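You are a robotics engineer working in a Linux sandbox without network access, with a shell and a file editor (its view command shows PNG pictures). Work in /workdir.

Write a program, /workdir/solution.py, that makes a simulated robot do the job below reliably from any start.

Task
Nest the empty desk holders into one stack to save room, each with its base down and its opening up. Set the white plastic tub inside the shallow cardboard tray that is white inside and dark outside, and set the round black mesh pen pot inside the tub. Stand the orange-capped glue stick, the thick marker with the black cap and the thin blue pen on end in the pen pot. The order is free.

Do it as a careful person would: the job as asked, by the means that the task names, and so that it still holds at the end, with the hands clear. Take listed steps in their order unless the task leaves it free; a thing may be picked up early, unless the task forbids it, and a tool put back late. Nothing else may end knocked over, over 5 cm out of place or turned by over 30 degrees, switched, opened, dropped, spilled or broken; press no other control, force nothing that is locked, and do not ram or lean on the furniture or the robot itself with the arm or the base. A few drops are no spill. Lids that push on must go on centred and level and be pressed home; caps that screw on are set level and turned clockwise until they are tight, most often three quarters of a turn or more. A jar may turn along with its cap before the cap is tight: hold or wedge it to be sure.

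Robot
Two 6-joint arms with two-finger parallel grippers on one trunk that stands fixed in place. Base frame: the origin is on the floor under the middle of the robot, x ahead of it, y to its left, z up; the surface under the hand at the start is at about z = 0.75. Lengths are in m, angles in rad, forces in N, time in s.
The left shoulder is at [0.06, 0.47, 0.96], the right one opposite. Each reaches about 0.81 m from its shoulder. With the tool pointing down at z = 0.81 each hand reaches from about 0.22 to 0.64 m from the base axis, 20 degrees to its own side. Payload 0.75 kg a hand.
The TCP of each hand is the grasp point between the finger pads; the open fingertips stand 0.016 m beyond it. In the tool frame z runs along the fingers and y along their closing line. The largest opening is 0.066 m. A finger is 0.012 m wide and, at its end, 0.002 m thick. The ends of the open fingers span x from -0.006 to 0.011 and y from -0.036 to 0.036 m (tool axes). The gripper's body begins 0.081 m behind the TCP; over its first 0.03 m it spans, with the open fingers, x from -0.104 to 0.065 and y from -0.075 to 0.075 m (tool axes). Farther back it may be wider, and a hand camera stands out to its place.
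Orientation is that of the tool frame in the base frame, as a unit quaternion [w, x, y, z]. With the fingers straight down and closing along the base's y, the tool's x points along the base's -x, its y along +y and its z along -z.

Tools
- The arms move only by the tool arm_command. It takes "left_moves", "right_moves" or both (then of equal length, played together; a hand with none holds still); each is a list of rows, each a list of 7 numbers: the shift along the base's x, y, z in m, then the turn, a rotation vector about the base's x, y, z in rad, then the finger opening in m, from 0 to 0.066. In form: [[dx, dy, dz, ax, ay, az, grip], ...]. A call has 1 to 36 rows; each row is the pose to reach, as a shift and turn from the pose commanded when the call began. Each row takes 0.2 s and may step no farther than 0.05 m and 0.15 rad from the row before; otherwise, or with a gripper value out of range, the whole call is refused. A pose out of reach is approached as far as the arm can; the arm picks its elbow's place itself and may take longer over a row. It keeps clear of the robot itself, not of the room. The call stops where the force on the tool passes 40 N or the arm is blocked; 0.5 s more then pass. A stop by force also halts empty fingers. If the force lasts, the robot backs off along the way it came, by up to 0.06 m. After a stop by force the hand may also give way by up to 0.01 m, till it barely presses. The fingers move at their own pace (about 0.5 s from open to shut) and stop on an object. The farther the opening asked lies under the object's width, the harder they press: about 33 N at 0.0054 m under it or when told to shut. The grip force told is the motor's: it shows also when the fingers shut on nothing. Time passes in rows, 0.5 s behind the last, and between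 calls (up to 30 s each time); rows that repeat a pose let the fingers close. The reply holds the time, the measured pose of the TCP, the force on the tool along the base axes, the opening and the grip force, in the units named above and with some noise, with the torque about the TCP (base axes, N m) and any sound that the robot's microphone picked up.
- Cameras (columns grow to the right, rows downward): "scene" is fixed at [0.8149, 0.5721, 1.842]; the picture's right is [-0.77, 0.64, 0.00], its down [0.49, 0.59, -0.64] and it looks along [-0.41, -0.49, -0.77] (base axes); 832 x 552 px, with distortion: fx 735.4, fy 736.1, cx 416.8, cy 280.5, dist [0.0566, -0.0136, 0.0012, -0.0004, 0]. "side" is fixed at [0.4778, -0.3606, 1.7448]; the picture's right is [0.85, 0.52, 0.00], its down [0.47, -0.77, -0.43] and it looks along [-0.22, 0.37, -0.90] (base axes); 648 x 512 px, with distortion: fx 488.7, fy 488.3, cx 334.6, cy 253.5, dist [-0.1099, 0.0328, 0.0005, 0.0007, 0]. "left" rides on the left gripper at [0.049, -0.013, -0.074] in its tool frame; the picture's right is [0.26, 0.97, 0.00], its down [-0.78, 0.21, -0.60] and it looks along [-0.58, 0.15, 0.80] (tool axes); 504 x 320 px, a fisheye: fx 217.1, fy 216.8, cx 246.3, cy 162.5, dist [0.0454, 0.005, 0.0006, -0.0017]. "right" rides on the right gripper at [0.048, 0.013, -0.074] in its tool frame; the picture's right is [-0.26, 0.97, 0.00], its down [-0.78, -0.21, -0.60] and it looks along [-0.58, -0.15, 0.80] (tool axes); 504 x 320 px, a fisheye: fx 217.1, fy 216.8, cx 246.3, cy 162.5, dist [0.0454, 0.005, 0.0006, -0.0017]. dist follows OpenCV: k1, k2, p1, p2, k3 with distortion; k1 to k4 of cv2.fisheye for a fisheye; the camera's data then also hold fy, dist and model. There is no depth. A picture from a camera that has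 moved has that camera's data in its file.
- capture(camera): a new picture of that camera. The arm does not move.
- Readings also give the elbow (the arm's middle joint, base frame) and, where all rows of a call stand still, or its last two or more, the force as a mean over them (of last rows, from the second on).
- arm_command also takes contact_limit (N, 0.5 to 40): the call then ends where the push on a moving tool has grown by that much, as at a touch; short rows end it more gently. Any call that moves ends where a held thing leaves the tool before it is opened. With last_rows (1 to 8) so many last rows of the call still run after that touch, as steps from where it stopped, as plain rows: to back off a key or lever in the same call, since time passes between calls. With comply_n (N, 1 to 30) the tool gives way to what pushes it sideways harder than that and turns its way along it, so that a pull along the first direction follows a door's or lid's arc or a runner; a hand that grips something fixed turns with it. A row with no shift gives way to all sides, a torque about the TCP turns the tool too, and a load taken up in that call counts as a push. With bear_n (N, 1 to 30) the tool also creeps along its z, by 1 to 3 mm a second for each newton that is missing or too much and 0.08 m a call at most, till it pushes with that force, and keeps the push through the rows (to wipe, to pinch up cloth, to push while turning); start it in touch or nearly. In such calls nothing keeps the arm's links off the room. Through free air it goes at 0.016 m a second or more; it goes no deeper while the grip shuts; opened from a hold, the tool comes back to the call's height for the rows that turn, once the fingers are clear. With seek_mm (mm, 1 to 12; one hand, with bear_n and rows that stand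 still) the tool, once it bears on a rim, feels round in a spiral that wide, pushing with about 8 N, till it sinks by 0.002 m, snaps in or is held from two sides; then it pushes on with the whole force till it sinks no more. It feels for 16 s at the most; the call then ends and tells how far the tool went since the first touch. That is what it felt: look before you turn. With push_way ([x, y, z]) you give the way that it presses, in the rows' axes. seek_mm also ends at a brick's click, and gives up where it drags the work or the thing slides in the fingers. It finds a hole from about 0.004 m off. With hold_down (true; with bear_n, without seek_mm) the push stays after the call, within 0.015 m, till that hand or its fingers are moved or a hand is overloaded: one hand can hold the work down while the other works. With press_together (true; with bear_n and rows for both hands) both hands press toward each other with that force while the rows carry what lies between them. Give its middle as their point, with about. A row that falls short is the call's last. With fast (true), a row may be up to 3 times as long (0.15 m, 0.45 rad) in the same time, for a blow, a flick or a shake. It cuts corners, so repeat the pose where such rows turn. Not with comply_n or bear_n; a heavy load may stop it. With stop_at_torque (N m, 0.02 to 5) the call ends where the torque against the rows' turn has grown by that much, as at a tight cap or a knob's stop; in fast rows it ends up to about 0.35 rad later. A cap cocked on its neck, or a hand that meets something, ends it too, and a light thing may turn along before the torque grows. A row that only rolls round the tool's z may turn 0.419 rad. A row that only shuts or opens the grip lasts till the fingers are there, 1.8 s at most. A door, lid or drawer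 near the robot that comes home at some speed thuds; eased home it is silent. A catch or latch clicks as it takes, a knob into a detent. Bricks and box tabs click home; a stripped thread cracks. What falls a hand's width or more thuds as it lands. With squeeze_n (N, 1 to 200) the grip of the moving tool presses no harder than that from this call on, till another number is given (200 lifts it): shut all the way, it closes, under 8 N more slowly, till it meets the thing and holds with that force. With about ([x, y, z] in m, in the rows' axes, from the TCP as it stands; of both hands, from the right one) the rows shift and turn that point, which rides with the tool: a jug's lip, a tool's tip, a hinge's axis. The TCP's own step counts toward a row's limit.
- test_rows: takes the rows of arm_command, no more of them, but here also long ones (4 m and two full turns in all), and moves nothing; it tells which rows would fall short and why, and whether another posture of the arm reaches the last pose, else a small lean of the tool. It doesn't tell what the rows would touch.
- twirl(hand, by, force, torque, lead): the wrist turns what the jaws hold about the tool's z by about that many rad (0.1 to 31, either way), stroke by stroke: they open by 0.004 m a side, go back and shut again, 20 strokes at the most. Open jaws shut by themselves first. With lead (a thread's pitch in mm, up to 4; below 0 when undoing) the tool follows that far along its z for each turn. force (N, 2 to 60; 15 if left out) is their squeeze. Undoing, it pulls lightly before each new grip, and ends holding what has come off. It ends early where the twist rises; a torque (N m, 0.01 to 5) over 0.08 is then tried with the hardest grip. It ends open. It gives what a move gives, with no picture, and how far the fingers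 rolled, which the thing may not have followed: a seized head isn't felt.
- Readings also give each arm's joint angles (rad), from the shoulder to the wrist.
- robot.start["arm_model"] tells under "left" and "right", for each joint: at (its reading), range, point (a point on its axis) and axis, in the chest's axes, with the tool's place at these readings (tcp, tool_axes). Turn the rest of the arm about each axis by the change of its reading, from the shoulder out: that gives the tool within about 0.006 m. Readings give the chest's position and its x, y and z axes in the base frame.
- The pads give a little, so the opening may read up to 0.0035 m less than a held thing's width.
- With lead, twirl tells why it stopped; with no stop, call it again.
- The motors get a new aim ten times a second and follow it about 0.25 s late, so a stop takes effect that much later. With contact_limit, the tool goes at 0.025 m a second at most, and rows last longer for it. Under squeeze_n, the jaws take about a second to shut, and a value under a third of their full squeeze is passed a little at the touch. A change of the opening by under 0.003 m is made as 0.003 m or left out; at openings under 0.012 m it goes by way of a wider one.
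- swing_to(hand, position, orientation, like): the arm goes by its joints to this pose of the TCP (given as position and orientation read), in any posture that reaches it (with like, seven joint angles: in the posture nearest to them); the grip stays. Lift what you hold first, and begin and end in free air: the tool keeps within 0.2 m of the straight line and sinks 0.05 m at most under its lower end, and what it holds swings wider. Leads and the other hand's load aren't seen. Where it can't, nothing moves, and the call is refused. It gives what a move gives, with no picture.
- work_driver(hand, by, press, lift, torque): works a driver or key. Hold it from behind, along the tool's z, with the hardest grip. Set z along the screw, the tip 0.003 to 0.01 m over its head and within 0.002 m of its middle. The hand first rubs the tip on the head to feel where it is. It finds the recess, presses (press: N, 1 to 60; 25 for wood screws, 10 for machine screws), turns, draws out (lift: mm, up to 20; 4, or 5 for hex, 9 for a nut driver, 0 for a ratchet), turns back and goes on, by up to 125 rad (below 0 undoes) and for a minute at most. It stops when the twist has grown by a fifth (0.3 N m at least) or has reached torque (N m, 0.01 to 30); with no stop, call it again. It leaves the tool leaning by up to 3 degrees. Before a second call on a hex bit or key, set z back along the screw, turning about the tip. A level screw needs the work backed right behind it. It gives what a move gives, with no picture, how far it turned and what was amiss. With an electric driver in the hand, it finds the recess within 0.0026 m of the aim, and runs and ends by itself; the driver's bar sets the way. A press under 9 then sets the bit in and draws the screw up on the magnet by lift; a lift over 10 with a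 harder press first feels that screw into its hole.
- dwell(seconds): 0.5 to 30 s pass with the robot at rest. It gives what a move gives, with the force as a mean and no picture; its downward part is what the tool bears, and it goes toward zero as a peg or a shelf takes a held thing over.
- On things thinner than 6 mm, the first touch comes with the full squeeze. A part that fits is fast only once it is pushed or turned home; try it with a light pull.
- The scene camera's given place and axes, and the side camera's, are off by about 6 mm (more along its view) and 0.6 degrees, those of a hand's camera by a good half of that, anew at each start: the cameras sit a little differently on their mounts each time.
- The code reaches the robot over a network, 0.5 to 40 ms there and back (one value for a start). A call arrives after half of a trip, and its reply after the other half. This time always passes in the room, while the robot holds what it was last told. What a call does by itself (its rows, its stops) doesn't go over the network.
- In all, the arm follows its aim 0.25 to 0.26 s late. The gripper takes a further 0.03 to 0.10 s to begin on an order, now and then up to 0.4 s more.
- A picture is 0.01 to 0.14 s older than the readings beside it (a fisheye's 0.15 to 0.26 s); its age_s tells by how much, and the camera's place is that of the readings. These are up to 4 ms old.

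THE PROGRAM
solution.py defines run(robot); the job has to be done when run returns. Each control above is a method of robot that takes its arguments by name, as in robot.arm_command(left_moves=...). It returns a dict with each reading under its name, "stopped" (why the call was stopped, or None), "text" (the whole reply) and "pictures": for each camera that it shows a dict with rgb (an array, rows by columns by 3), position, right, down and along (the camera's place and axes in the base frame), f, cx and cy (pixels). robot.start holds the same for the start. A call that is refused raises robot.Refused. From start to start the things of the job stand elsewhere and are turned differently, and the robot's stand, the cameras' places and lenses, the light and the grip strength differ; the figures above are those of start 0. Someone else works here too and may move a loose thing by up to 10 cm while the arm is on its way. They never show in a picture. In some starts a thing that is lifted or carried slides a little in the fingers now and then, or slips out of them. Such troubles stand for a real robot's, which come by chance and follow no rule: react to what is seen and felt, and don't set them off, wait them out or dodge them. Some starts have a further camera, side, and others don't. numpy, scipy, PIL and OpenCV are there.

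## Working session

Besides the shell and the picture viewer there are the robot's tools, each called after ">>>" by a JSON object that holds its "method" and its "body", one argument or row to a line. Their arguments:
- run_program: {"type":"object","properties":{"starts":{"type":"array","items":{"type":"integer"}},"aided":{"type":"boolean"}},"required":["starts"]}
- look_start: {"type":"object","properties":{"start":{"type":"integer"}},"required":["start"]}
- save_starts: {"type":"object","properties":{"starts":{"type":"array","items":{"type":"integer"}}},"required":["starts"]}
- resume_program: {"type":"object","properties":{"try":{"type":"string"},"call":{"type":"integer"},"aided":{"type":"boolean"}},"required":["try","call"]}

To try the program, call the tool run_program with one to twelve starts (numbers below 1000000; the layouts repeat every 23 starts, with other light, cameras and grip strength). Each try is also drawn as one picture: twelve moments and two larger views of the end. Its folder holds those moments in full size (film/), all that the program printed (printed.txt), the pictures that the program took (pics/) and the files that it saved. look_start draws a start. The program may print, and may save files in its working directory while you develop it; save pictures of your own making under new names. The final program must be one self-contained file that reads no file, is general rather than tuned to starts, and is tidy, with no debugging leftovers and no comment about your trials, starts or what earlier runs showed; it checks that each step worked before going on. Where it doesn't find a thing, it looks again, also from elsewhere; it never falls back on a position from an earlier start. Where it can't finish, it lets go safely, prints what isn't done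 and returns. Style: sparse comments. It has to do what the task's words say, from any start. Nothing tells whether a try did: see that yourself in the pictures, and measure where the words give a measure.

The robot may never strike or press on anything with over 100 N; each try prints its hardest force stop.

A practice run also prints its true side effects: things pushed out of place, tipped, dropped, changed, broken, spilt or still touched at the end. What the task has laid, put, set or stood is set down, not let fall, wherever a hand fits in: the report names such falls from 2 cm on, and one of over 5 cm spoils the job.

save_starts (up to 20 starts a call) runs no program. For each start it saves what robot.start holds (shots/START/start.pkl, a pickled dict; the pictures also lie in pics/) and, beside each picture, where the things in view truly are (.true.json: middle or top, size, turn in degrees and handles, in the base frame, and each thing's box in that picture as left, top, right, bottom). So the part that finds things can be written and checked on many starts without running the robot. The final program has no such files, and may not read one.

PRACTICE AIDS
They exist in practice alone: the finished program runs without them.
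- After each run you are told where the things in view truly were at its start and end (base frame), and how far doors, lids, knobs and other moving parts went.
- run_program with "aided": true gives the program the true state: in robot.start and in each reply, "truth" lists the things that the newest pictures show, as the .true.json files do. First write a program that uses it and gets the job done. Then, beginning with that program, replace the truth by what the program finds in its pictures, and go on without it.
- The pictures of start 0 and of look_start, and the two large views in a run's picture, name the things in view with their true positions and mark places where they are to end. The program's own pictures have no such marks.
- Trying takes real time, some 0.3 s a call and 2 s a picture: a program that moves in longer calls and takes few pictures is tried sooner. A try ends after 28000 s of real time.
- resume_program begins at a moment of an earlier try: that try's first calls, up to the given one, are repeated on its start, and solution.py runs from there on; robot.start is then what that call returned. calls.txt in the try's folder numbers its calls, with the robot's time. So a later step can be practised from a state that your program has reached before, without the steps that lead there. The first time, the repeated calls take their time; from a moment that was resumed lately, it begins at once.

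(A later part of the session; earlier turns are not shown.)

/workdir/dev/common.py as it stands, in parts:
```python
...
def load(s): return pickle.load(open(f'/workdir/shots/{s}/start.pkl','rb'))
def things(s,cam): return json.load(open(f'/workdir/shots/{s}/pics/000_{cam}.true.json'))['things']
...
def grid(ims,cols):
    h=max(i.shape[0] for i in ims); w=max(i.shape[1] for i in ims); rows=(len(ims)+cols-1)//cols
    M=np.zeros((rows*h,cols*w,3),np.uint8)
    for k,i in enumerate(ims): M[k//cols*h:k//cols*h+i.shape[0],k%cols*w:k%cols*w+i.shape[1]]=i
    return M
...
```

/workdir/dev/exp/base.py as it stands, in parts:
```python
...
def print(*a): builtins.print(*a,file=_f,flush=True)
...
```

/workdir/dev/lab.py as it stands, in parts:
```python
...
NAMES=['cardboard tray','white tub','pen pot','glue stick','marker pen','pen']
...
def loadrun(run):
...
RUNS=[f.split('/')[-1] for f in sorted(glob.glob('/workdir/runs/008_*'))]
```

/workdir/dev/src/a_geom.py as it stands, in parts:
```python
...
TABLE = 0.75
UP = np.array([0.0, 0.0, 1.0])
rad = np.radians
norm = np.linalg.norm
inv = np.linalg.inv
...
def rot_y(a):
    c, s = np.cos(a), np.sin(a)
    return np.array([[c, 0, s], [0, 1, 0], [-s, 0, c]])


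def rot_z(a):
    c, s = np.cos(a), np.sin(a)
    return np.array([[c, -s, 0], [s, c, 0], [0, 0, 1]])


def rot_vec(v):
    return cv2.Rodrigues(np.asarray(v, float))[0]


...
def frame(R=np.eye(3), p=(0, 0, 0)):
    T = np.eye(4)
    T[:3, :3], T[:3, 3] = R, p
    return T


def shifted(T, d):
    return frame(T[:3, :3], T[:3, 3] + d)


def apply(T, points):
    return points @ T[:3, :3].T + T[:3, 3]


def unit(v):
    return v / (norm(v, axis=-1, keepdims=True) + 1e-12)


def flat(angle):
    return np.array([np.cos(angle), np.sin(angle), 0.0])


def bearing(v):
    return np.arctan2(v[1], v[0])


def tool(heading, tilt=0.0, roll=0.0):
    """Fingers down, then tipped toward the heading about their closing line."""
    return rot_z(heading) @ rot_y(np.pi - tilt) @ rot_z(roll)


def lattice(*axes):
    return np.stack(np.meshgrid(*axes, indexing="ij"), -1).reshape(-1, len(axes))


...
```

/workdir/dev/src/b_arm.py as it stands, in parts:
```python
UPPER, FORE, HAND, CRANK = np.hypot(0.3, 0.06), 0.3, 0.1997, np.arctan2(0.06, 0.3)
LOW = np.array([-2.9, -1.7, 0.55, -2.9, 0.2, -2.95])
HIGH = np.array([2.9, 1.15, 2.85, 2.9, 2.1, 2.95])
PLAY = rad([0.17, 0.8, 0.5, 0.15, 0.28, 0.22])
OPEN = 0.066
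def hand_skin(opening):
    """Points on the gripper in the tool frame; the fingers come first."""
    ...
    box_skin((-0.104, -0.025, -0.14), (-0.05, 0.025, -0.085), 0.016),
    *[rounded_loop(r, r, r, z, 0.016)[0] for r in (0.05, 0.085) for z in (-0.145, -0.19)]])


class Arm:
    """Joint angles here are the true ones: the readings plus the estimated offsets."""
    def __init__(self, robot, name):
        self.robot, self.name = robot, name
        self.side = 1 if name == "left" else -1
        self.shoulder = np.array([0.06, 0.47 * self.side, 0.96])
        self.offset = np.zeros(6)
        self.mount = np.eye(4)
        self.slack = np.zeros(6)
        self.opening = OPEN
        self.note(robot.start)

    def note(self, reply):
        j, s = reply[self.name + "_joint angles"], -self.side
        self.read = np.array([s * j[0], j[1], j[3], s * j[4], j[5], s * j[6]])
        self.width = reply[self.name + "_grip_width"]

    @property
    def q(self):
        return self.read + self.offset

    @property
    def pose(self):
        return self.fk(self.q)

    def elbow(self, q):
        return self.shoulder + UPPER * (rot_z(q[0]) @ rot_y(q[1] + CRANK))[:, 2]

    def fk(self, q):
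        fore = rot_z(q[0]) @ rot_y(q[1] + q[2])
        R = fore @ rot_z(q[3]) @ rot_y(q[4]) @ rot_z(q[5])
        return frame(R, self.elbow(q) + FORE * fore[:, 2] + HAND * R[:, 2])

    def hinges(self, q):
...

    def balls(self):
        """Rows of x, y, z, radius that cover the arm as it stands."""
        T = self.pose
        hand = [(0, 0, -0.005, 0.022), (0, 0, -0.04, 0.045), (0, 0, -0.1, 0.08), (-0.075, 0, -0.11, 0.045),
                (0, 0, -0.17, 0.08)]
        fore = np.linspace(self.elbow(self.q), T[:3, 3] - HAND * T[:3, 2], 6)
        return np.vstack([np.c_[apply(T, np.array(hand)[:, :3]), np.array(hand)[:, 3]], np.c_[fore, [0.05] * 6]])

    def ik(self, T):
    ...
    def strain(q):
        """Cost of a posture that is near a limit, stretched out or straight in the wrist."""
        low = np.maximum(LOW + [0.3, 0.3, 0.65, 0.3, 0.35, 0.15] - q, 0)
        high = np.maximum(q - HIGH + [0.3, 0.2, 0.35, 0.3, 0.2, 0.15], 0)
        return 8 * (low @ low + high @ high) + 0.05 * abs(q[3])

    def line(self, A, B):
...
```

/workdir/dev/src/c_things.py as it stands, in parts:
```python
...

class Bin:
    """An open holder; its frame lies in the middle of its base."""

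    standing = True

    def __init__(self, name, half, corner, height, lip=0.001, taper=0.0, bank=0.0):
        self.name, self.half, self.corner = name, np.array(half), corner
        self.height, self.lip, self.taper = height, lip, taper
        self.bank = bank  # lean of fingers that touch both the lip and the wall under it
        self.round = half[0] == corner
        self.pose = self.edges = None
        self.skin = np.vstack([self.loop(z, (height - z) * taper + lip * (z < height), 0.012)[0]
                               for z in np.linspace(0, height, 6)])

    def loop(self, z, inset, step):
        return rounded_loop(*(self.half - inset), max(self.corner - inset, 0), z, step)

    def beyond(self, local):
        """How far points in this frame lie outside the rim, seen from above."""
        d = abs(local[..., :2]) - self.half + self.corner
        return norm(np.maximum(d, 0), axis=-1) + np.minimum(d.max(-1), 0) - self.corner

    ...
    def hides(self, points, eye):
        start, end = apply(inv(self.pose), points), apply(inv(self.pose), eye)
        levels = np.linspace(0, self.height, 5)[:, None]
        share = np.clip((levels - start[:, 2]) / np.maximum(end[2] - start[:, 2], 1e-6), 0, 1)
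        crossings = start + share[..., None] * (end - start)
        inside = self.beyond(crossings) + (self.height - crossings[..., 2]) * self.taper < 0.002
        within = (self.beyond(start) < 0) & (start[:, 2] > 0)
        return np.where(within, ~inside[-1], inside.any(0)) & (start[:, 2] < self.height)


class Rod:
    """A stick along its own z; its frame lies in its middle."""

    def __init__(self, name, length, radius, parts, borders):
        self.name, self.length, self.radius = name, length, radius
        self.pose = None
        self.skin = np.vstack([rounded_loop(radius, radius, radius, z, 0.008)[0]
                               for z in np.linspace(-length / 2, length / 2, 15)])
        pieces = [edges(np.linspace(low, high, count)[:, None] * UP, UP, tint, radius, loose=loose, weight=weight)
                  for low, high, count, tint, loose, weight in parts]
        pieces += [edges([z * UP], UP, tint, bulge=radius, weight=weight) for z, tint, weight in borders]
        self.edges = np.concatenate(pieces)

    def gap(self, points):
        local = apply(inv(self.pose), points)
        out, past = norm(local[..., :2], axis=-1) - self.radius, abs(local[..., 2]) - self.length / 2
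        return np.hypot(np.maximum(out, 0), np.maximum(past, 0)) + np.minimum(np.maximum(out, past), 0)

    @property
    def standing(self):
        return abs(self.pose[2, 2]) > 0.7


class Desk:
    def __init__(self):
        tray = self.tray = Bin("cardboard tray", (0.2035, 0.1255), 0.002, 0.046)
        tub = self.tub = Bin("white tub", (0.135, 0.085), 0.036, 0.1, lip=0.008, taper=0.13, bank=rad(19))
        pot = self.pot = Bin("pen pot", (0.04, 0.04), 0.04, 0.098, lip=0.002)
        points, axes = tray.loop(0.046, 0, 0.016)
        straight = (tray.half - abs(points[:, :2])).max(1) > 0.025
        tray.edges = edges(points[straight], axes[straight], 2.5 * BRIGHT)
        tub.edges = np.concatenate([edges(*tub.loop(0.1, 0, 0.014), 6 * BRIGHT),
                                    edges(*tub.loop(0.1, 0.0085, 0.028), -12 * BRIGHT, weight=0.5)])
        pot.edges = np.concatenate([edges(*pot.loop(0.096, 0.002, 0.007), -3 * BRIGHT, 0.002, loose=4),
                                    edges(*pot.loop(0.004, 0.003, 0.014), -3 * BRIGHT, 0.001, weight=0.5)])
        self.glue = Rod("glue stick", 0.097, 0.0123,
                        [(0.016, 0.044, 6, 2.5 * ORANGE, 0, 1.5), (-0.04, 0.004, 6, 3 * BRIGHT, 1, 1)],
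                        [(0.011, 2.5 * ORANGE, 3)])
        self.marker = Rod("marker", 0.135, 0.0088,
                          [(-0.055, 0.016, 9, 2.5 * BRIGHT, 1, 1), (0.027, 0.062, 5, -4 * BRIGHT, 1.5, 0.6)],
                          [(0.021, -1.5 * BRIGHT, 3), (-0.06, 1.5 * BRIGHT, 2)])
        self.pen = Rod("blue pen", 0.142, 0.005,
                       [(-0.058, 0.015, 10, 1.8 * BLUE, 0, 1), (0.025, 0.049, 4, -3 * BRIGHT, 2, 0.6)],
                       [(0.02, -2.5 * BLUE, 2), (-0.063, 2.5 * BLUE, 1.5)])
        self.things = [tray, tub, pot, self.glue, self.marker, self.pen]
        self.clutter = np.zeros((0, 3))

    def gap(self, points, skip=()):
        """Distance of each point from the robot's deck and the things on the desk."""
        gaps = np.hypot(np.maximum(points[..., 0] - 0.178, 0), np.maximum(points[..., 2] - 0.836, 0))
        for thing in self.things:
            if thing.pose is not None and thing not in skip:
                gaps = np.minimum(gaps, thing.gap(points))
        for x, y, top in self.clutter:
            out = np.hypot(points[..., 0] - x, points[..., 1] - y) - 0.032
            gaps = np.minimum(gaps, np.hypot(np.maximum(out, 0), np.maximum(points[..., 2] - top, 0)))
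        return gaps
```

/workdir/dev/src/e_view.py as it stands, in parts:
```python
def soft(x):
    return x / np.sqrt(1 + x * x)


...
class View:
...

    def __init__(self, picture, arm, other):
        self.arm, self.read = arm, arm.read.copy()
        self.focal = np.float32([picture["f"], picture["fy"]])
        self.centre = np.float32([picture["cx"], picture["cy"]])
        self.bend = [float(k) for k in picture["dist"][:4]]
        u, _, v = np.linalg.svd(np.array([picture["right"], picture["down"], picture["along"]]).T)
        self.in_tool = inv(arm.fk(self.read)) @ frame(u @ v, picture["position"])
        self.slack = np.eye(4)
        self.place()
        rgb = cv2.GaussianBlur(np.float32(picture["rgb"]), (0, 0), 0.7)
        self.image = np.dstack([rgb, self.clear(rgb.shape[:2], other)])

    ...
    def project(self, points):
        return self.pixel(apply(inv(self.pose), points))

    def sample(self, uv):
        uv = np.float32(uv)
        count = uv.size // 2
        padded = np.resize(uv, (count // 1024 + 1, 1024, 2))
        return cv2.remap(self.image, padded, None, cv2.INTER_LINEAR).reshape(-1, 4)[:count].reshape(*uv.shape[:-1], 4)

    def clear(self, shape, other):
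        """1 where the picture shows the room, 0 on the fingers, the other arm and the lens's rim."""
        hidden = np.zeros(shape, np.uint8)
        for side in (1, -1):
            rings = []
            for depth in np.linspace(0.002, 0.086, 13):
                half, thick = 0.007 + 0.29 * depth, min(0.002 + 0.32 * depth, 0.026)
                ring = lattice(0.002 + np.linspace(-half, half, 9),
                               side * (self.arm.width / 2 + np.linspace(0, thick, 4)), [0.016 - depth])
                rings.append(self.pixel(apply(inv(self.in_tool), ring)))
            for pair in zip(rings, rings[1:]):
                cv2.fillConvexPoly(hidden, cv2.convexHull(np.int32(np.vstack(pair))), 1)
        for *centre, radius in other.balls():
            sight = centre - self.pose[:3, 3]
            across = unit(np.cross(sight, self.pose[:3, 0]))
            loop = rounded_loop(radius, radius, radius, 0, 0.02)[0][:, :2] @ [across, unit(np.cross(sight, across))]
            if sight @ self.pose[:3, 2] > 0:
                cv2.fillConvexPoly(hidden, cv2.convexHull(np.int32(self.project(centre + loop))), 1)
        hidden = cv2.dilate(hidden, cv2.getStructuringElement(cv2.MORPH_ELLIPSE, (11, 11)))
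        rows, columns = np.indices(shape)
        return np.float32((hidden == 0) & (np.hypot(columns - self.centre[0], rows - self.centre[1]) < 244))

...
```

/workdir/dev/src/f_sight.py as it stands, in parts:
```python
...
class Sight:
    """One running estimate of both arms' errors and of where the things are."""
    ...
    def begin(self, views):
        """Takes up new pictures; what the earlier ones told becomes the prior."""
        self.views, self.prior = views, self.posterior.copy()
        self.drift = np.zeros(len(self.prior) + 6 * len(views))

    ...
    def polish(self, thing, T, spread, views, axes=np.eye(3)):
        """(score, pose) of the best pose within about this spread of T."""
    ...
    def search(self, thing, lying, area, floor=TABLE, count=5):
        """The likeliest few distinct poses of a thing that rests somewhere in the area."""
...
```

```bash
cd /workdir/dev; cat > p3.py <<'E'
# cache calibrated views
from lab import *
for run in (sys.argv[1:] or RUNS):
    arms,views,T=loadrun(run); desk=Desk(); S=Sight(desk,arms); S.begin(views); hints={}
    for th,lying,area in [(desk.tray,0,((.25,.7),(-.4,.4))),(desk.tub,0,((.2,.7),(-.6,.05))),(desk.glue,0,((.18,.7),(-.1,.55))),(desk.marker,1,((.18,.72),(-.1,.55))),(desk.pen,1,((.18,.72),(-.1,.55))),(desk.pot,0,((.18,.7),(-.1,.55)))]:
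        C=S.search(th,lying,area)
        if th in(desk.tray,desk.tub):
            res=[[S.polish(th,c,np.r_[rad([1.5,1.5,3]),.015,.015,.006],[v]) for v in views] for c in C]
            sc=[sum(s**2 for s,_ in r) for r in res]; k=np.argmax(sc); th.pose=C[k]
            hints.update({(v,th):P for v,(s,P) in zip(views,res[k]) if s>.25})
            if th is desk.tub: S.fit(desk.things[:2],(.004,.008,.004,.002),hints)
        else:
            res=[S.polish(th,c,np.r_[rad([0,0,4*lying]),.005,.005,0],views) for c in C]; sc=[s for s,_ in res]; k=np.argmax(sc); th.pose=res[k][1]
            S.fit([t for t in desk.things if t.pose is not None],(.006,.003,.001))
    for a in arms: a.robot=None
    pickle.dump((S,T),open(f'/tmp/cal_{run}.pkl','wb'))
    print(run,[(k,np.round(t['centre'][:2],2).tolist(),round(t['foot_top_z'][1]-.75,3)) for k,t in T.items() if k not in NAMES and 'centre' in t][:12] if run.endswith('46') else '')
E
time python3 p3.py
```

```text
Traceback (most recent call last):
  File "/workdir/dev/p3.py", line 17, in <module>
    print(run,[(k,np.round(t['centre'][:2],2).tolist(),round(t['foot_top_z'][1]-.75,3)) for k,t in T.items() if k not in NAMES and 'centre' in t][:12] if run.endswith('46') else '')
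                                                             ~^^^^^^^^^^^^^^
KeyError: 'foot_top_z'

real	0m15.076s
user	0m17.685s
sys	0m0.995s
```

```bash
cd /workdir/dev; sed -i '$d' p3.py; time python3 p3.py; python3 - <<'E'
import json,glob,collections,numpy as np
D=collections.defaultdict(list)
for s in range(23):
    seen={}
    for f in glob.glob(f'/workdir/shots/{s}/**/*.true.json',recursive=True):
        J=json.load(open(f)); J=J if isinstance(J,list) else J.get('things',J)
        for t in J:
            if 'centre' in t: seen[(t['name'],round(t['centre'][0],2),round(t['centre'][1],2))]=t
    for t in seen.values(): D[t['name']].append([*t['centre'],*t['size']])
for k,v in D.items():
    v=np.array(v); print(f'{k:22s}',len(v),v[:,:3].min(0).round(2),v[:,:3].max(0).round(2),v[:,3:].max(0).round(3))
E
```

```text
real	2m19.918s
user	2m49.731s
sys	0m2.290s
Traceback (most recent call last):
  File "<stdin>", line 9, in <module>
KeyError: 'size'
```

```bash
cd /workdir/dev; python3 - <<'E'
import json,glob,collections,numpy as np
D=collections.defaultdict(list)
for s in range(23):
    seen={}
    for f in glob.glob(f'/workdir/shots/{s}/**/*.true.json',recursive=True):
        J=json.load(open(f)); J=J if isinstance(J,list) else J.get('things',J)
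        for t in J:
            if 'centre' in t: seen[(t['name'],round(t['centre'][0],2),round(t['centre'][1],2))]=t
    for t in seen.values(): D[t['name']].append([*t['centre'],*(t.get('size') or [0,0,0])])
for k,v in D.items():
    v=np.array(v); print(f'{k:22s}',len(v),v[:,:3].min(0).round(2),v[:,:3].max(0).round(2),v[:,3:].max(0).round(3))
E
cat > p4.py <<'E'
from lab import *
def sweep(S):
    xs,ys=np.arange(.18,.76,.004),np.arange(-.1,.6,.004); G=lattice(xs,ys,[0]).reshape(len(xs),len(ys),3); hs=np.arange(0,.125,.008); C=[]
    V=[v for v in S.views if v.arm.name=='left']
    for h in hs:
        P=G+(0,0,TABLE+h); im=np.array([v.sample(v.project(P)) for v in V]); ok=np.float32(im[...,3]>.99)
        for k,v in enumerate(V): ok[k]*=norm(P[...,:2]-v.pose[:2,3],axis=-1)<1.1*(v.pose[2,3]-TABLE)
        L=np.log(im[...,:3]+15); blur=lambda a,s:cv2.GaussianBlur(a,(0,0),s)
        D=np.array([(l-blur(l*o[...,None],4)/(blur(o,4)[...,None]+1e-6))*o[...,None] for l,o in zip(L,ok)])
        n=ok.sum(0); own=(D**2).sum((0,3)); cross=(D.sum(0)**2).sum(-1)-own
        C.append(blur(cross,2)/blur(own*np.maximum(n-1,0)+.004*n*n+.05,2))
    return xs,ys,hs,np.array(C)
ims=[]
for run in (sys.argv[1:] or RUNS):
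    S,T=pickle.load(open(f'/tmp/cal_{run}.pkl','rb')); t0=time.time(); xs,ys,hs,C=sweep(S); H=hs[C.argmax(0)]; c=C.max(0)
    col=cv2.applyColorMap(np.uint8(H/.125*255),cv2.COLORMAP_JET)*np.clip((c-.3)/.3,0,1)[...,None]
    im=cv2.resize(np.uint8(col),None,fx=2.2,fy=2.2,interpolation=0); s=T['rubber stamp']['centre']
    cv2.circle(im,(int((s[1]-ys[0])/.004*2.2),int((s[0]-xs[0])/.004*2.2)),18,(255,255,255)); ims.append(im)
print(time.time()-t0)
cv2.imwrite('../view/a.png',grid(ims,5))
E
python3 p4.py
```

```text
white tub              23 [ 0.3 -0.4  0.8] [ 0.5  -0.17  0.8 ] [0.27 0.17 0.1 ]
pen pot                23 [0.21 0.14 0.8 ] [0.38 0.35 0.8 ] [0.08  0.08  0.098]
glue stick             23 [0.25 0.08 0.8 ] [0.56 0.32 0.8 ] [0.025 0.024 0.097]
marker pen             23 [0.45 0.05 0.76] [0.63 0.28 0.76] [0.135 0.02  0.018]
pen                    23 [0.33 0.13 0.76] [0.52 0.38 0.76] [0.142 0.012 0.01 ]
cardboard tray         21 [ 0.41 -0.12  0.77] [0.55 0.06 0.77] [0.262 0.419 0.046]
rubber stamp           23 [0.41 0.26 0.79] [0.55 0.46 0.79] [0.062 0.032 0.078]
slip pad               21 [0.54 0.15 0.75] [0.67 0.37 0.75] [0.105 0.074 0.008]
loose job slip         23 [0.21 0.34 0.75] [0.37 0.51 0.75] [0. 0. 0.]
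ink pad                23 [0.36 0.38 0.76] [0.52 0.56 0.76] [0.11  0.072 0.014]
ink pad lid            21 [0.44 0.37 0.76] [0.6  0.57 0.76] [0. 0. 0.]
loose order slip       18 [0.52 0.29 0.75] [0.68 0.53 0.75] [0. 0. 0.]
punch lever            1 [0.78 0.04 0.8 ] [0.78 0.04 0.8 ] [0. 0. 0.]
paper scrap            16 [ 0.39 -0.56  0.75] [ 0.52 -0.37  0.75] [0.026 0.024 0.007]
letter tray            2 [0.79 0.38 0.78] [0.84 0.41 0.78] [0.255 0.345 0.065]
0.4061002731323242
```

View /workdir/view/a.png

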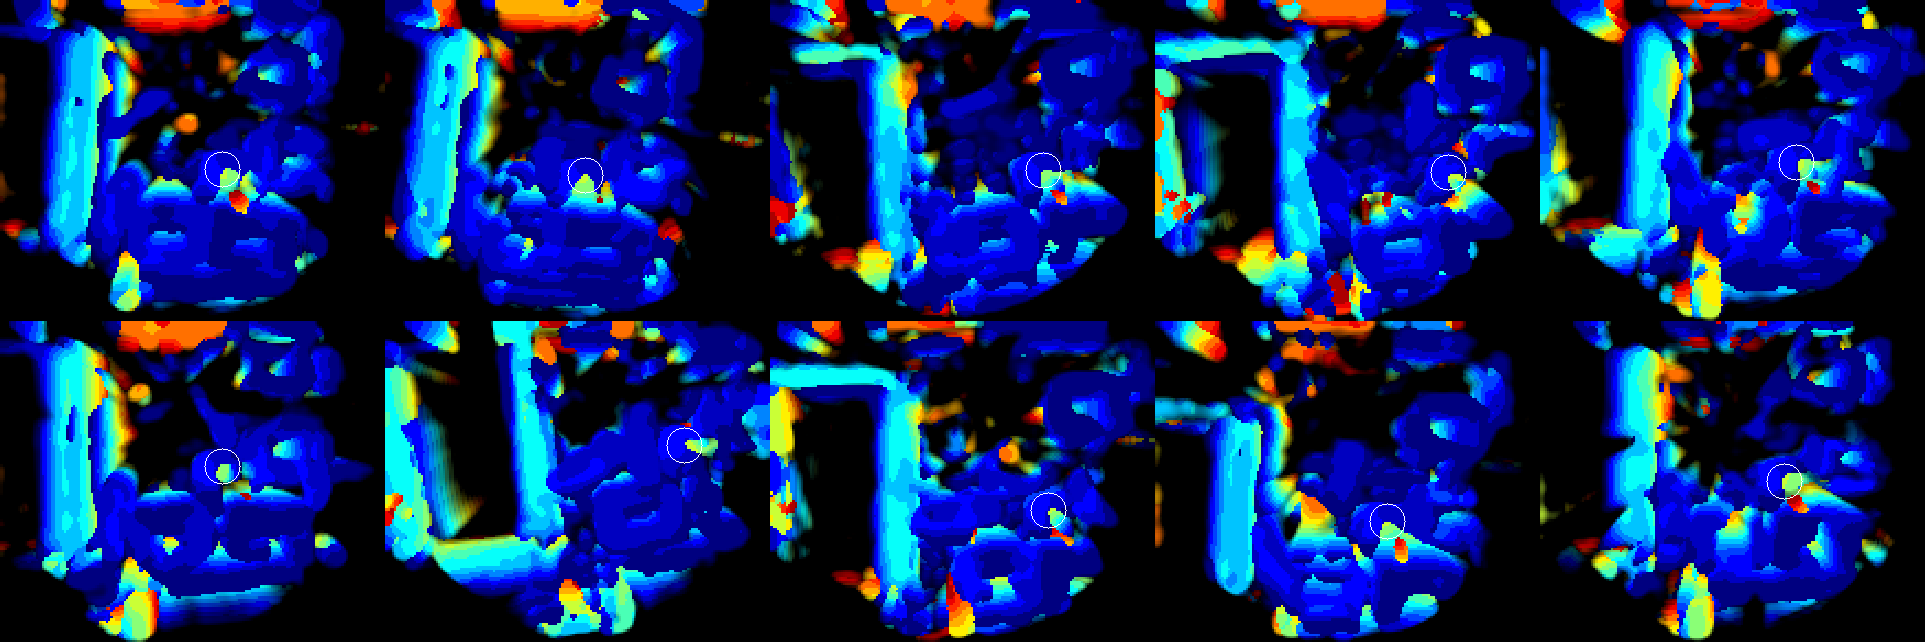

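```bash
cd /workdir/dev; cat > p4.py <<'E'
from lab import *
def sweep(S,s1=3,s2=1.6):
    xs,ys=np.arange(.18,.76,.003),np.arange(-.1,.6,.003); hs=np.arange(0,.125,.008); C=[]
    G=lattice(TABLE+hs,xs,ys)[:,[1,2,0]].reshape(len(hs),len(xs),len(ys),3).astype(np.float32)
    V=[v for v in S.views if v.arm.name=='left']; UV=[np.float32(v.project(G)) for v in V]; OK=[]
    blur=lambda a,s:cv2.GaussianBlur(a,(0,0),s)
    for i,P in enumerate(G):
        im=np.array([v.sample(uv[i]) for v,uv in zip(V,UV)]); ok=np.float32(im[...,3]>.99)
        for k,v in enumerate(V): ok[k]*=norm(P[...,:2]-v.pose[:2,3],axis=-1)<1.1*(v.pose[2,3]-TABLE)
        L=np.log(im[...,:3]+15)
        D=np.array([soft(5*(l-blur(l*o[...,None],s1)/(blur(o,s1)[...,None]+1e-6)))*o[...,None] for l,o in zip(L,ok)])
        n=ok.sum(0); own=(D**2).sum((0,3)); cross=(D.sum(0)**2).sum(-1)-own
        C.append(blur(cross,s2)/blur(own*np.maximum(n-1,0)+.04*n*n+1.5,s2)); OK.append(ok)
    C=np.array(C); OK=np.array(OK).swapaxes(0,1)>0; wins=np.zeros(C.shape)
    for uv,ok in zip(UV,OK):
        best=np.zeros((320,504),np.float32); ij=np.int32(uv[ok]+.5).T[::-1]; np.maximum.at(best,tuple(ij),C[ok]); best=cv2.dilate(best,np.ones((3,3)))
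        wins[ok]+=C[ok]>best[tuple(ij)]-.06
    return xs,ys,hs,C*(wins>=.7*OK.sum(0))*(wins>=3)
ims=[]
for run in (sys.argv[1:] or RUNS):
    S,T=pickle.load(open(f'/tmp/cal_{run}.pkl','rb')); t0=time.time(); xs,ys,hs,C=sweep(S); H=hs[C.argmax(0)]; c=C.max(0)
    col=cv2.applyColorMap(np.uint8(H/.125*255),cv2.COLORMAP_JET)*np.clip((c-.2)/.2,0,1)[...,None]
    im=cv2.resize(np.uint8(col),None,fx=1.65,fy=1.65,interpolation=0)
    for k,r in(('rubber stamp',18),('glue stick',9),('pen pot',22)): s=T[k]['centre']; cv2.circle(im,(int((s[1]-ys[0])/.004*2.2),int((s[0]-xs[0])/.004*2.2)),r,(255,255,255))
    ims.append(im)
print(time.time()-t0)
cv2.imwrite('../view/a.png',grid(ims,5))
E
python3 p4.py
```

```text
0.8056671619415283
```

View /workdir/view/a.png

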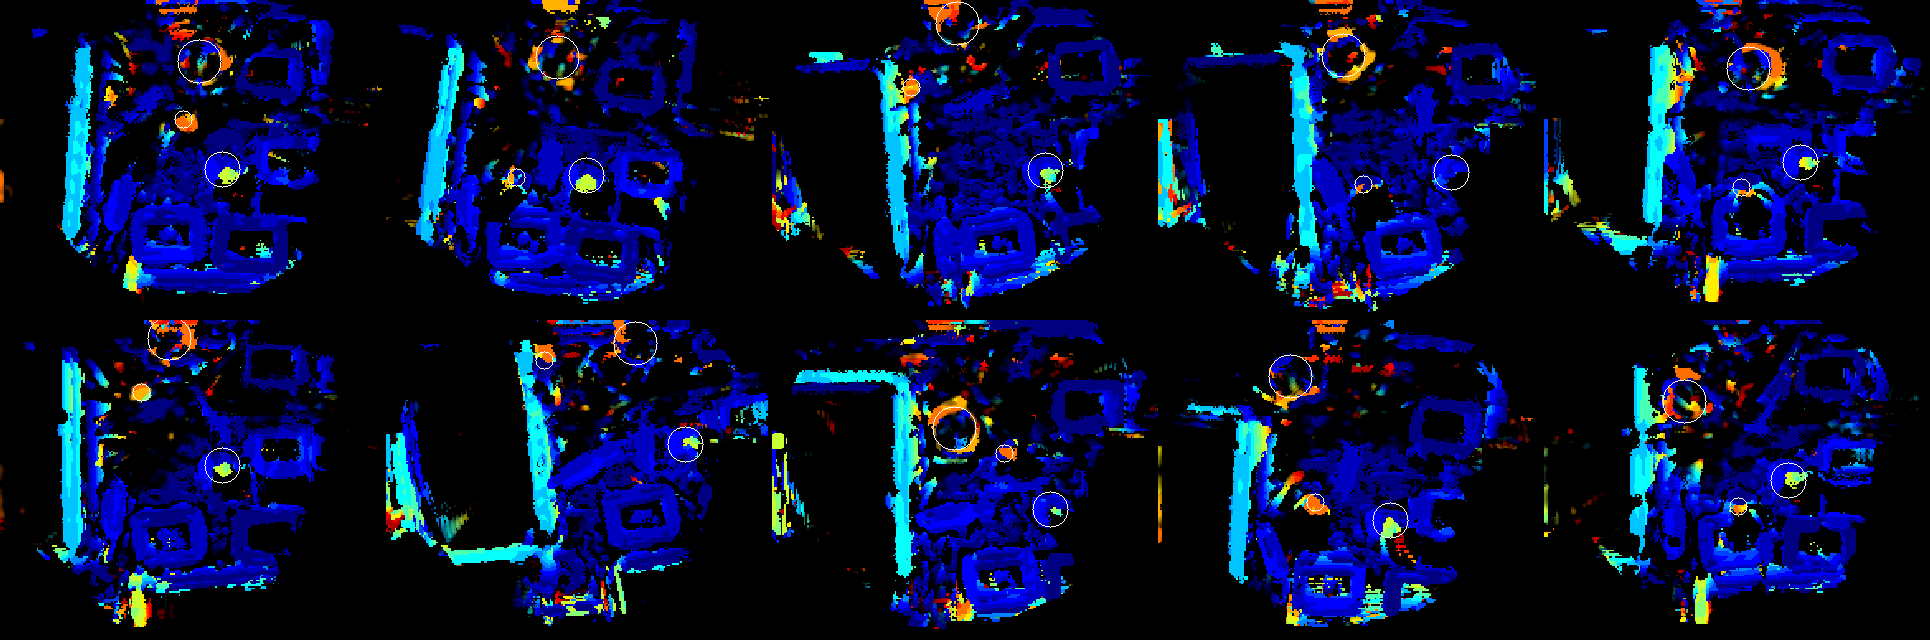

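```bash
cd /workdir/dev; cp -r src src_v0
python3 - <<'E'
import re
p='/workdir/dev/src/b_arm.py'; s=open(p).read()
s=s.replace("-2.9, 0.2, -2.95])","-2.9, 0.2, -3.0])").replace("2.9, 2.1, 2.95])","2.9, 2.1, 3.0])")
s=s.replace("""        self.opening = OPEN
        self.note(robot.start)
""","""        self.opening = OPEN
        self.other = self.load = self.hold = None
        self.note(robot.start)
""")
s=s.replace("""        self.width = reply[self.name + "_grip_width"]
""","""        self.width = reply[self.name + "_grip_width"]
        if self.load:
            self.load.pose = self.pose @ self.hold
""")
s=s.replace('''    def balls(self):
        """Rows of x, y, z, radius that cover the arm as it stands."""
        T = self.pose
        hand = [(0, 0, -0.005, 0.022), (0, 0, -0.04, 0.045), (0, 0, -0.1, 0.08), (-0.075, 0, -0.11, 0.045),
                (0, 0, -0.17, 0.08)]
        fore = np.linspace(self.elbow(self.q), T[:3, 3] - HAND * T[:3, 2], 6)
        return np.vstack([np.c_[apply(T, np.array(hand)[:, :3]), np.array(hand)[:, 3]], np.c_[fore, [0.05] * 6]])
''','''    def balls(self, q):
        """Rows of x, y, z, radius that cover the hand and the forearm."""
        T = self.fk(q)
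        fore = np.linspace(self.elbow(q), T[:3, 3] - HAND * T[:3, 2], 6)
        return np.vstack([np.c_[apply(T, HAND_BALLS[:, :3]), HAND_BALLS[:, 3]], np.c_[fore, [0.05] * 6]])

    def eye_on(self, target, heading, slant, distance, spin=0.0):
        """The TCP pose that shows the target in the part of the picture that the fingers leave free."""
        R = tool(heading, slant, spin)
        eye, R = target - distance * R[:, 2], R @ rot_y(rad(10))
        return frame(R, eye - R @ (0.049, -0.013 * self.side, -0.074))
''')
s=s.replace('''for z in (-0.145, -0.19)]])
''','''for z in (-0.145, -0.19)]])
HAND_BALLS = np.array([(0, 0, -0.005, 0.018), (0, 0, -0.04, 0.04), (0, 0, -0.1, 0.08), (-0.075, 0, -0.11, 0.045),
                       (0, 0, -0.17, 0.08)])
''')
s=s.replace("0.3, 0.35, 0.15] - q","0.3, 0.35, 0.45] - q").replace("0.3, 0.2, 0.15], 0)","0.3, 0.2, 0.45], 0)")
open(p,'w').write(s)

p='/workdir/dev/src/e_view.py'; s=open(p).read()
s=s.replace("def __init__(self, picture, arm, other):","def __init__(self, picture, arm):").replace("self.clear(rgb.shape[:2], other)","self.clear(rgb.shape[:2])").replace("def clear(self, shape, other):","def clear(self, shape):").replace("in other.balls():","in self.arm.other.balls(self.arm.other.q):")
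open(p,'w').write(s)

p='/workdir/dev/src/c_things.py'; s=open(p).read()
s=s.replace('''    standing = True

    def __init__(self, name, half''','''    def __init__(self, name, half''')
s=s.replace('''class Bin:
    """An open''','''class Thing:
    pose = holder = None

    @property
    def standing(self):
        return abs(self.pose[2, 2]) > 0.7

    @property
    def foot(self):
        return apply(self.pose, self.skin)[:, 2].min()


class Bin(Thing):
    """An open''').replace("class Rod:","class Rod(Thing):")
s=s.replace('''
    @property
    def standing(self):
        return abs(self.pose[2, 2]) > 0.7


class Desk''','''
    @property
    def placed(self):
        ends = apply(inv(self.holder.pose) @ self.pose, np.outer([-0.5, 0.5], UP) * self.length)
        low = ends[ends[:, 2].argmin()]
        return self.standing and self.holder.beyond(low) < 0 and abs(low[2]) < 0.025


class Desk''')
s=s.replace('''        return np.where(within, ~inside[-1], inside.any(0)) & (start[:, 2] < self.height)
''','''        return np.where(within, ~inside[-1], inside.any(0)) & (start[:, 2] < self.height)

    @property
    def placed(self):
        base = apply(inv(self.holder.pose) @ self.pose, self.loop(0, self.lip + self.taper * self.height, 0.02)[0])
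        return self.pose[2, 2] > np.cos(rad(8)) and self.holder.beyond(base).max() < 0 and base[:, 2].mean() < 0.015
''')
s=s.replace("        self.pose = self.edges = None\n","        self.thinnest = lip / 2\n").replace("        self.pose = None\n","        self.round, self.thinnest = True, 2 * radius - 0.006\n")
s=s.replace('''self.marker, self.pen]
''','''self.marker, self.pen]
        for thing, holder in zip(self.things[1:], (tray, tub, pot, pot, pot)):
            thing.holder = holder
''')
s=s.replace('''    def gap(self, points, skip=()):''','''    def bins(self):
        return [thing for thing in self.things if isinstance(thing, Bin) and thing.pose is not None]

    def contents(self, holder):
        inside = [thing for thing in self.things if thing.holder is holder and thing.pose is not None and thing.placed]
        return inside + [deeper for thing in inside for deeper in self.contents(thing)]

    def gap(self, points, skip=()):''')
s=s.replace("lip=0.008, taper","lip=0.008, taper").replace("self.thinnest = lip / 2","self.thinnest = 0.0008")
open(p,'w').write(s)
E
cat > src/d_plan.py <<'E'


def backed(T, distance):
    """The pose from which the fingers come down to T without a move along their closing line."""
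    return shifted(T, distance * unit(UP - T[2, 1] * T[:3, 1]))


def squeeze_cost(gap, wanted):
    return 10 * max(1 - gap / wanted, 0) ** 2


def ball_gap(A, B):
    return (norm(A[:, None, :3] - B[:, :3], axis=-1) - A[:, None, 3] - B[:, 3]).min()


def cheapest(options, extra_cost):
    """The option, a tuple that begins with its cost, that is best when the dearer-to-reckon rest is added."""
    best = None
    for cost, *option in sorted(options, key=lambda option: option[0]):
        if best and cost >= best[0]:
            break
        cost += extra_cost(*option, (best[0] if best else np.inf) - cost)
        if cost < (best[0] if best else np.inf):
            best = cost, *option
    return best


class Planner:
    def __init__(self, desk):
        self.desk = desk

    def hand_cost(self, T, opening, thing=None):
        """Cost of the hand's nearness to everything but the thing, at T and on the way down to it."""
        fingers, body = (apply(T, part) for part in hand_skin(opening))
        cost = squeeze_cost(body[:, 2].min() - TABLE, 0.02)
        for points, skip, wanted in ((fingers, [thing], 0.012), (body, [], 0.025)):
            points = points[points[:, 2] < TABLE + 0.17]
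            if len(points):
                column = points + np.array([0, 0.012, 0.03])[:, None, None] * (backed(T, 1) - T)[:3, 3]
                cost += squeeze_cost(self.desk.gap(column, skip).min(), wanted)
        return cost

    def grasps(self, thing):
        """Yields (kind, cost, TCP pose, opening); grasps of one kind leave the same ways to set down."""
        T, rolls = thing.pose, (0, np.pi)
        if isinstance(thing, Bin):
            for k, turn, tilt, roll in itertools.product(range(16) if thing.round else (4, 12), (1, -1),
                                                         rad([0, 12, 24, 36]), rolls):
                out = flat(k * np.pi / 8)
                bank = rot_vec(thing.bank * np.cross(UP, out))
                point = out * (thing.half[1] - thing.lip / 2) + thing.height * UP - 0.01 * bank[:, 2]
                R = bank @ tool(k * np.pi / 8 + turn * np.pi / 2, tilt, roll)
                yield (0 if thing.round else k, turn, tilt, roll), tilt + roll / 8, T @ frame(R, point), 0.046
        elif thing.standing:
            top = T[:3, 3] + (thing.length / 2 - 0.005) * T[:3, 2] * np.sign(T[2, 2])
            for heading, tilt, roll in itertools.product(np.arange(16) * np.pi / 8, rad([0, 12, 24, 36]), rolls):
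                yield (tilt, roll), tilt + roll / 8, frame(tool(heading, tilt, roll), top), 0.056
        else:
            opening, banks = 2 * thing.radius + 0.022, np.linspace(-35, 35, 5) * thing.radius
            for end, tilt, roll, bank in itertools.product((1, -1), rad([21, 28, 35, 42]), rolls, banks):
                along = end * T[:3, 2]
                R = rot_vec(bank * along) @ tool(bearing(along), tilt, roll)
                point = T[:3, 3] - (thing.length / 2 - 0.014) * along
                upward = unit(np.cross(R[:, 1], along))
                lowest = (point + hand_skin(opening)[0] @ R.T)[:, 2].min()
                point += upward * (TABLE + 0.001 - lowest) / upward[2]
                yield (end, tilt, roll), roll / 3 + 12 * bank ** 2 + 4 * abs(tilt - rad(35)), frame(R, point), opening

    def seats(self, arm, thing, hold):
        """Yields (cost, pose) for the held thing in the holder where it belongs."""
        desk, holder = self.desk, thing.holder.pose
        if isinstance(thing, Bin):
            spots = lattice(np.linspace(-0.04, 0.04, 5), (0,) if thing.round else (-0.015, 0, 0.015), [0.002])
            for spot, turn in itertools.product(spots, rad(range(0, 360, 15 if thing.round else 180))):
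                T = frame(rot_z(bearing(holder[:3, 0]) + turn), apply(holder, spot))
                stretch = norm(T[:2, 3] - max(arm, arm.other, key=lambda arm: arm.side).shoulder[:2])
                yield abs(spot) @ (7, 20, 0) + 20 * max(stretch - 0.6, 0), T
            return
        up = hold[:3, 2] * -np.sign(hold[:3, 2] @ hold[:3, 3])
        ahead = unit(UP - up[2] * up) if abs(up[2]) < 0.99 else unit(np.cross(up, [0, 1, 0]))
        upright = np.array([ahead, np.cross(up, ahead), up]) @ hold[:3, :3]
        floor = holder[:3, 3] + 0.003 * UP
        stout = thing is desk.glue
        spots = [r * flat(a) for r in ((0.015,) if stout else (0.007, 0.014, 0.021)) for a in np.arange(16) * np.pi / 8]
        headings = bearing(floor - arm.shoulder) + rad(np.arange(-60, 61, 15))
        for heading, lean in itertools.product(headings, [0] if stout else rad([0, 6, 12])):
            R = rot_z(heading) @ rot_y(lean)
            poses = [frame(R @ upright, floor + spot + R[:, 2] * thing.length / 2) for spot in spots]
            gaps = desk.gap(np.array([apply(T, thing.skin) for T in poses]), [thing]).min(1)
            for gap, T in zip(gaps, poses):
                cost = squeeze_cost(gap, 0.012) + 2 * lean
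                if cost < 8:
                    yield cost, T

    def rise(self, thing):
        """How far a thing has to be lifted to pass over the rim of its holder."""
        return thing.holder.height + (0.035 if thing is self.desk.tub else 0.022)

    def release(self, thing):
        if isinstance(thing, Rod):
            return 2 * thing.radius + 0.009
        return 0.05 if thing is self.desk.tub else 0.026

    def best_seat(self, arm, thing, hold, loyalty=0.0):
        """(cost, TCP pose) of the best way to set the held thing down, or None."""
        options = []
        for cost, seat in self.seats(arm, thing, hold):
            T = seat @ inv(hold)
            q, above = arm.ik(T), arm.ik(shifted(T, self.rise(thing) * UP))
            if q is not None and above is not None and abs(q - above).max() < 1.2:
                options.append((cost + arm.strain(q) + arm.strain(above) / 2 + loyalty * norm(above - arm.q), T))
        options = sorted(options, key=lambda option: option[0])[:150]
        return cheapest(options, lambda T, _: self.hand_cost(T, self.release(thing), thing))

    def best_grasp(self, arm, thing, loyalty=0.0):
        """(cost, kind, TCP pose, opening) of the best grasp that also lets the thing be set down, or None."""
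        options, onward = [], {}
        for kind, cost, T, opening in self.grasps(thing):
            q, above = arm.ik(T), arm.ik(backed(T, 0.06))
            if q is not None and above is not None and abs(q - above).max() < 1.2:
                cost += arm.strain(q) + arm.strain(above) / 2 + 0.1 * abs(q[5]) + loyalty * norm(above - arm.q)
                options.append((cost, kind, T, opening))

        def extra_cost(kind, T, opening, budget):
            cost = self.hand_cost(T, opening, thing)
            if cost < budget and kind not in onward:
                onward[kind] = self.best_seat(arm, thing, inv(T) @ thing.pose)
            if cost >= budget or not onward[kind]:
                return np.inf
            return cost + onward[kind][0] + 0.15 * abs(arm.ik(T) - arm.ik(onward[kind][1])).max()

        return cheapest(options, extra_cost)

    def vantage(self, arm, target, distance, dislike, busy):
        """A pose with a free view of the target, clear of the other arm in its busy postures."""
        taken = np.vstack([arm.other.balls(q) for q in busy])
        options = []
        for turn, slant, far in itertools.product(rad(range(-90, 91, 15)), rad([10, 25, 40, 55]), (1, 1.2, 1.45)):
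            heading = bearing(target - arm.shoulder) + turn
            T = arm.eye_on(target, heading, slant, far * distance)
            q, sight = arm.ik(T), tool(heading, slant)[:, 2]
            if q is not None:
                beam = np.c_[target - np.linspace(0.08, far * distance, 8)[:, None] * sight, np.zeros(8)]
                cost = arm.strain(q) + 3 * far + dislike(sight) + 0.2 * norm(q - arm.q)
                cost += 3 * squeeze_cost(ball_gap(arm.balls(q), taken), 0.06) + squeeze_cost(ball_gap(beam, taken), 0.03) / 4
                options.append((cost, T))
        best = cheapest(options, lambda T, _: self.hand_cost(shifted(T, -0.025 * UP), OPEN))
        return best and best[1]

    def path_gap(self, arm, path):
        skin = np.vstack([*hand_skin(arm.opening), *([apply(arm.hold, arm.load.skin)] if arm.load else [])])
        points = np.vstack([apply(arm.fk(q), skin) for q in path])
        gap = ball_gap(np.vstack([arm.balls(q) for q in path]), arm.other.balls(arm.other.q)) + 0.01
        points = points[points[:, 2] < TABLE + 0.2]
        if len(points):
            gap = min(gap, self.desk.gap(points, [arm.load]).min(), points[:, 2].min() - TABLE)
        return gap

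    def lift(self, arm):
        """A short way up for a thing just gripped, away from what it stands against."""
        T, skin = arm.pose, apply(arm.load.pose, arm.load.skin)
        steps = [0.04 * UP] + [0.04 * UP + 0.01 * flat(a) for a in rad(range(0, 360, 45))]
        steps = [step for step in steps if arm.ik(shifted(T, step)) is not None] or steps
        return shifted(T, max(steps, key=lambda step: min(self.desk.gap(skin + step / 2, [arm.load]).min(), 0.008)))

    def route(self, arm, goal):
        """A joint path to the pose that keeps the hand and its load in free air, or None."""
        start, end, best = arm.pose, arm.ik(goal), (0.004, None)
        if end is None:
            return None
        wanted = 0.8 * min(0.03, self.path_gap(arm, [arm.q]), self.path_gap(arm, [end]))
        high = [q for q in (arm.ik(frame(tool(bearing(p - arm.shoulder)), (*p[:2], 1.1))) for p in
                            (start[:3, 3], goal[:3, 3], arm.shoulder + (0.25, 0, 0))) if q is not None]
        for via, lift in itertools.product([None, *high], (0, 0.02, 0.05, 0.09, 0.14)):
            top = max(start[2, 3], goal[2, 3]) + lift
            for first, last in ((top - start[2, 3], top - goal[2, 3]), (top - start[2, 3], 0), (lift, lift)):
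                A, B = shifted(start, first * UP), shifted(goal, last * UP)
                up, down, over = arm.line(start, A) if first else [arm.q], arm.line(B, goal), arm.ik(B)
                if up is None or down is None or over is None:
                    continue
                ways = [arm.line(A, B), arm.sweep(up[-1], over)]
                for across in ways if via is None else [arm.sweep(up[-1], via) + arm.sweep(via, over)]:
                    if across and abs(across[0] - up[-1]).max() < 0.4:
                        path = up + across + down
                        gap = self.path_gap(arm, path)
                        if gap >= wanted:
                            return path
                        best = max(best, (gap, path), key=lambda option: option[0])
        return best[1]
E
```

```text
(no output)
```

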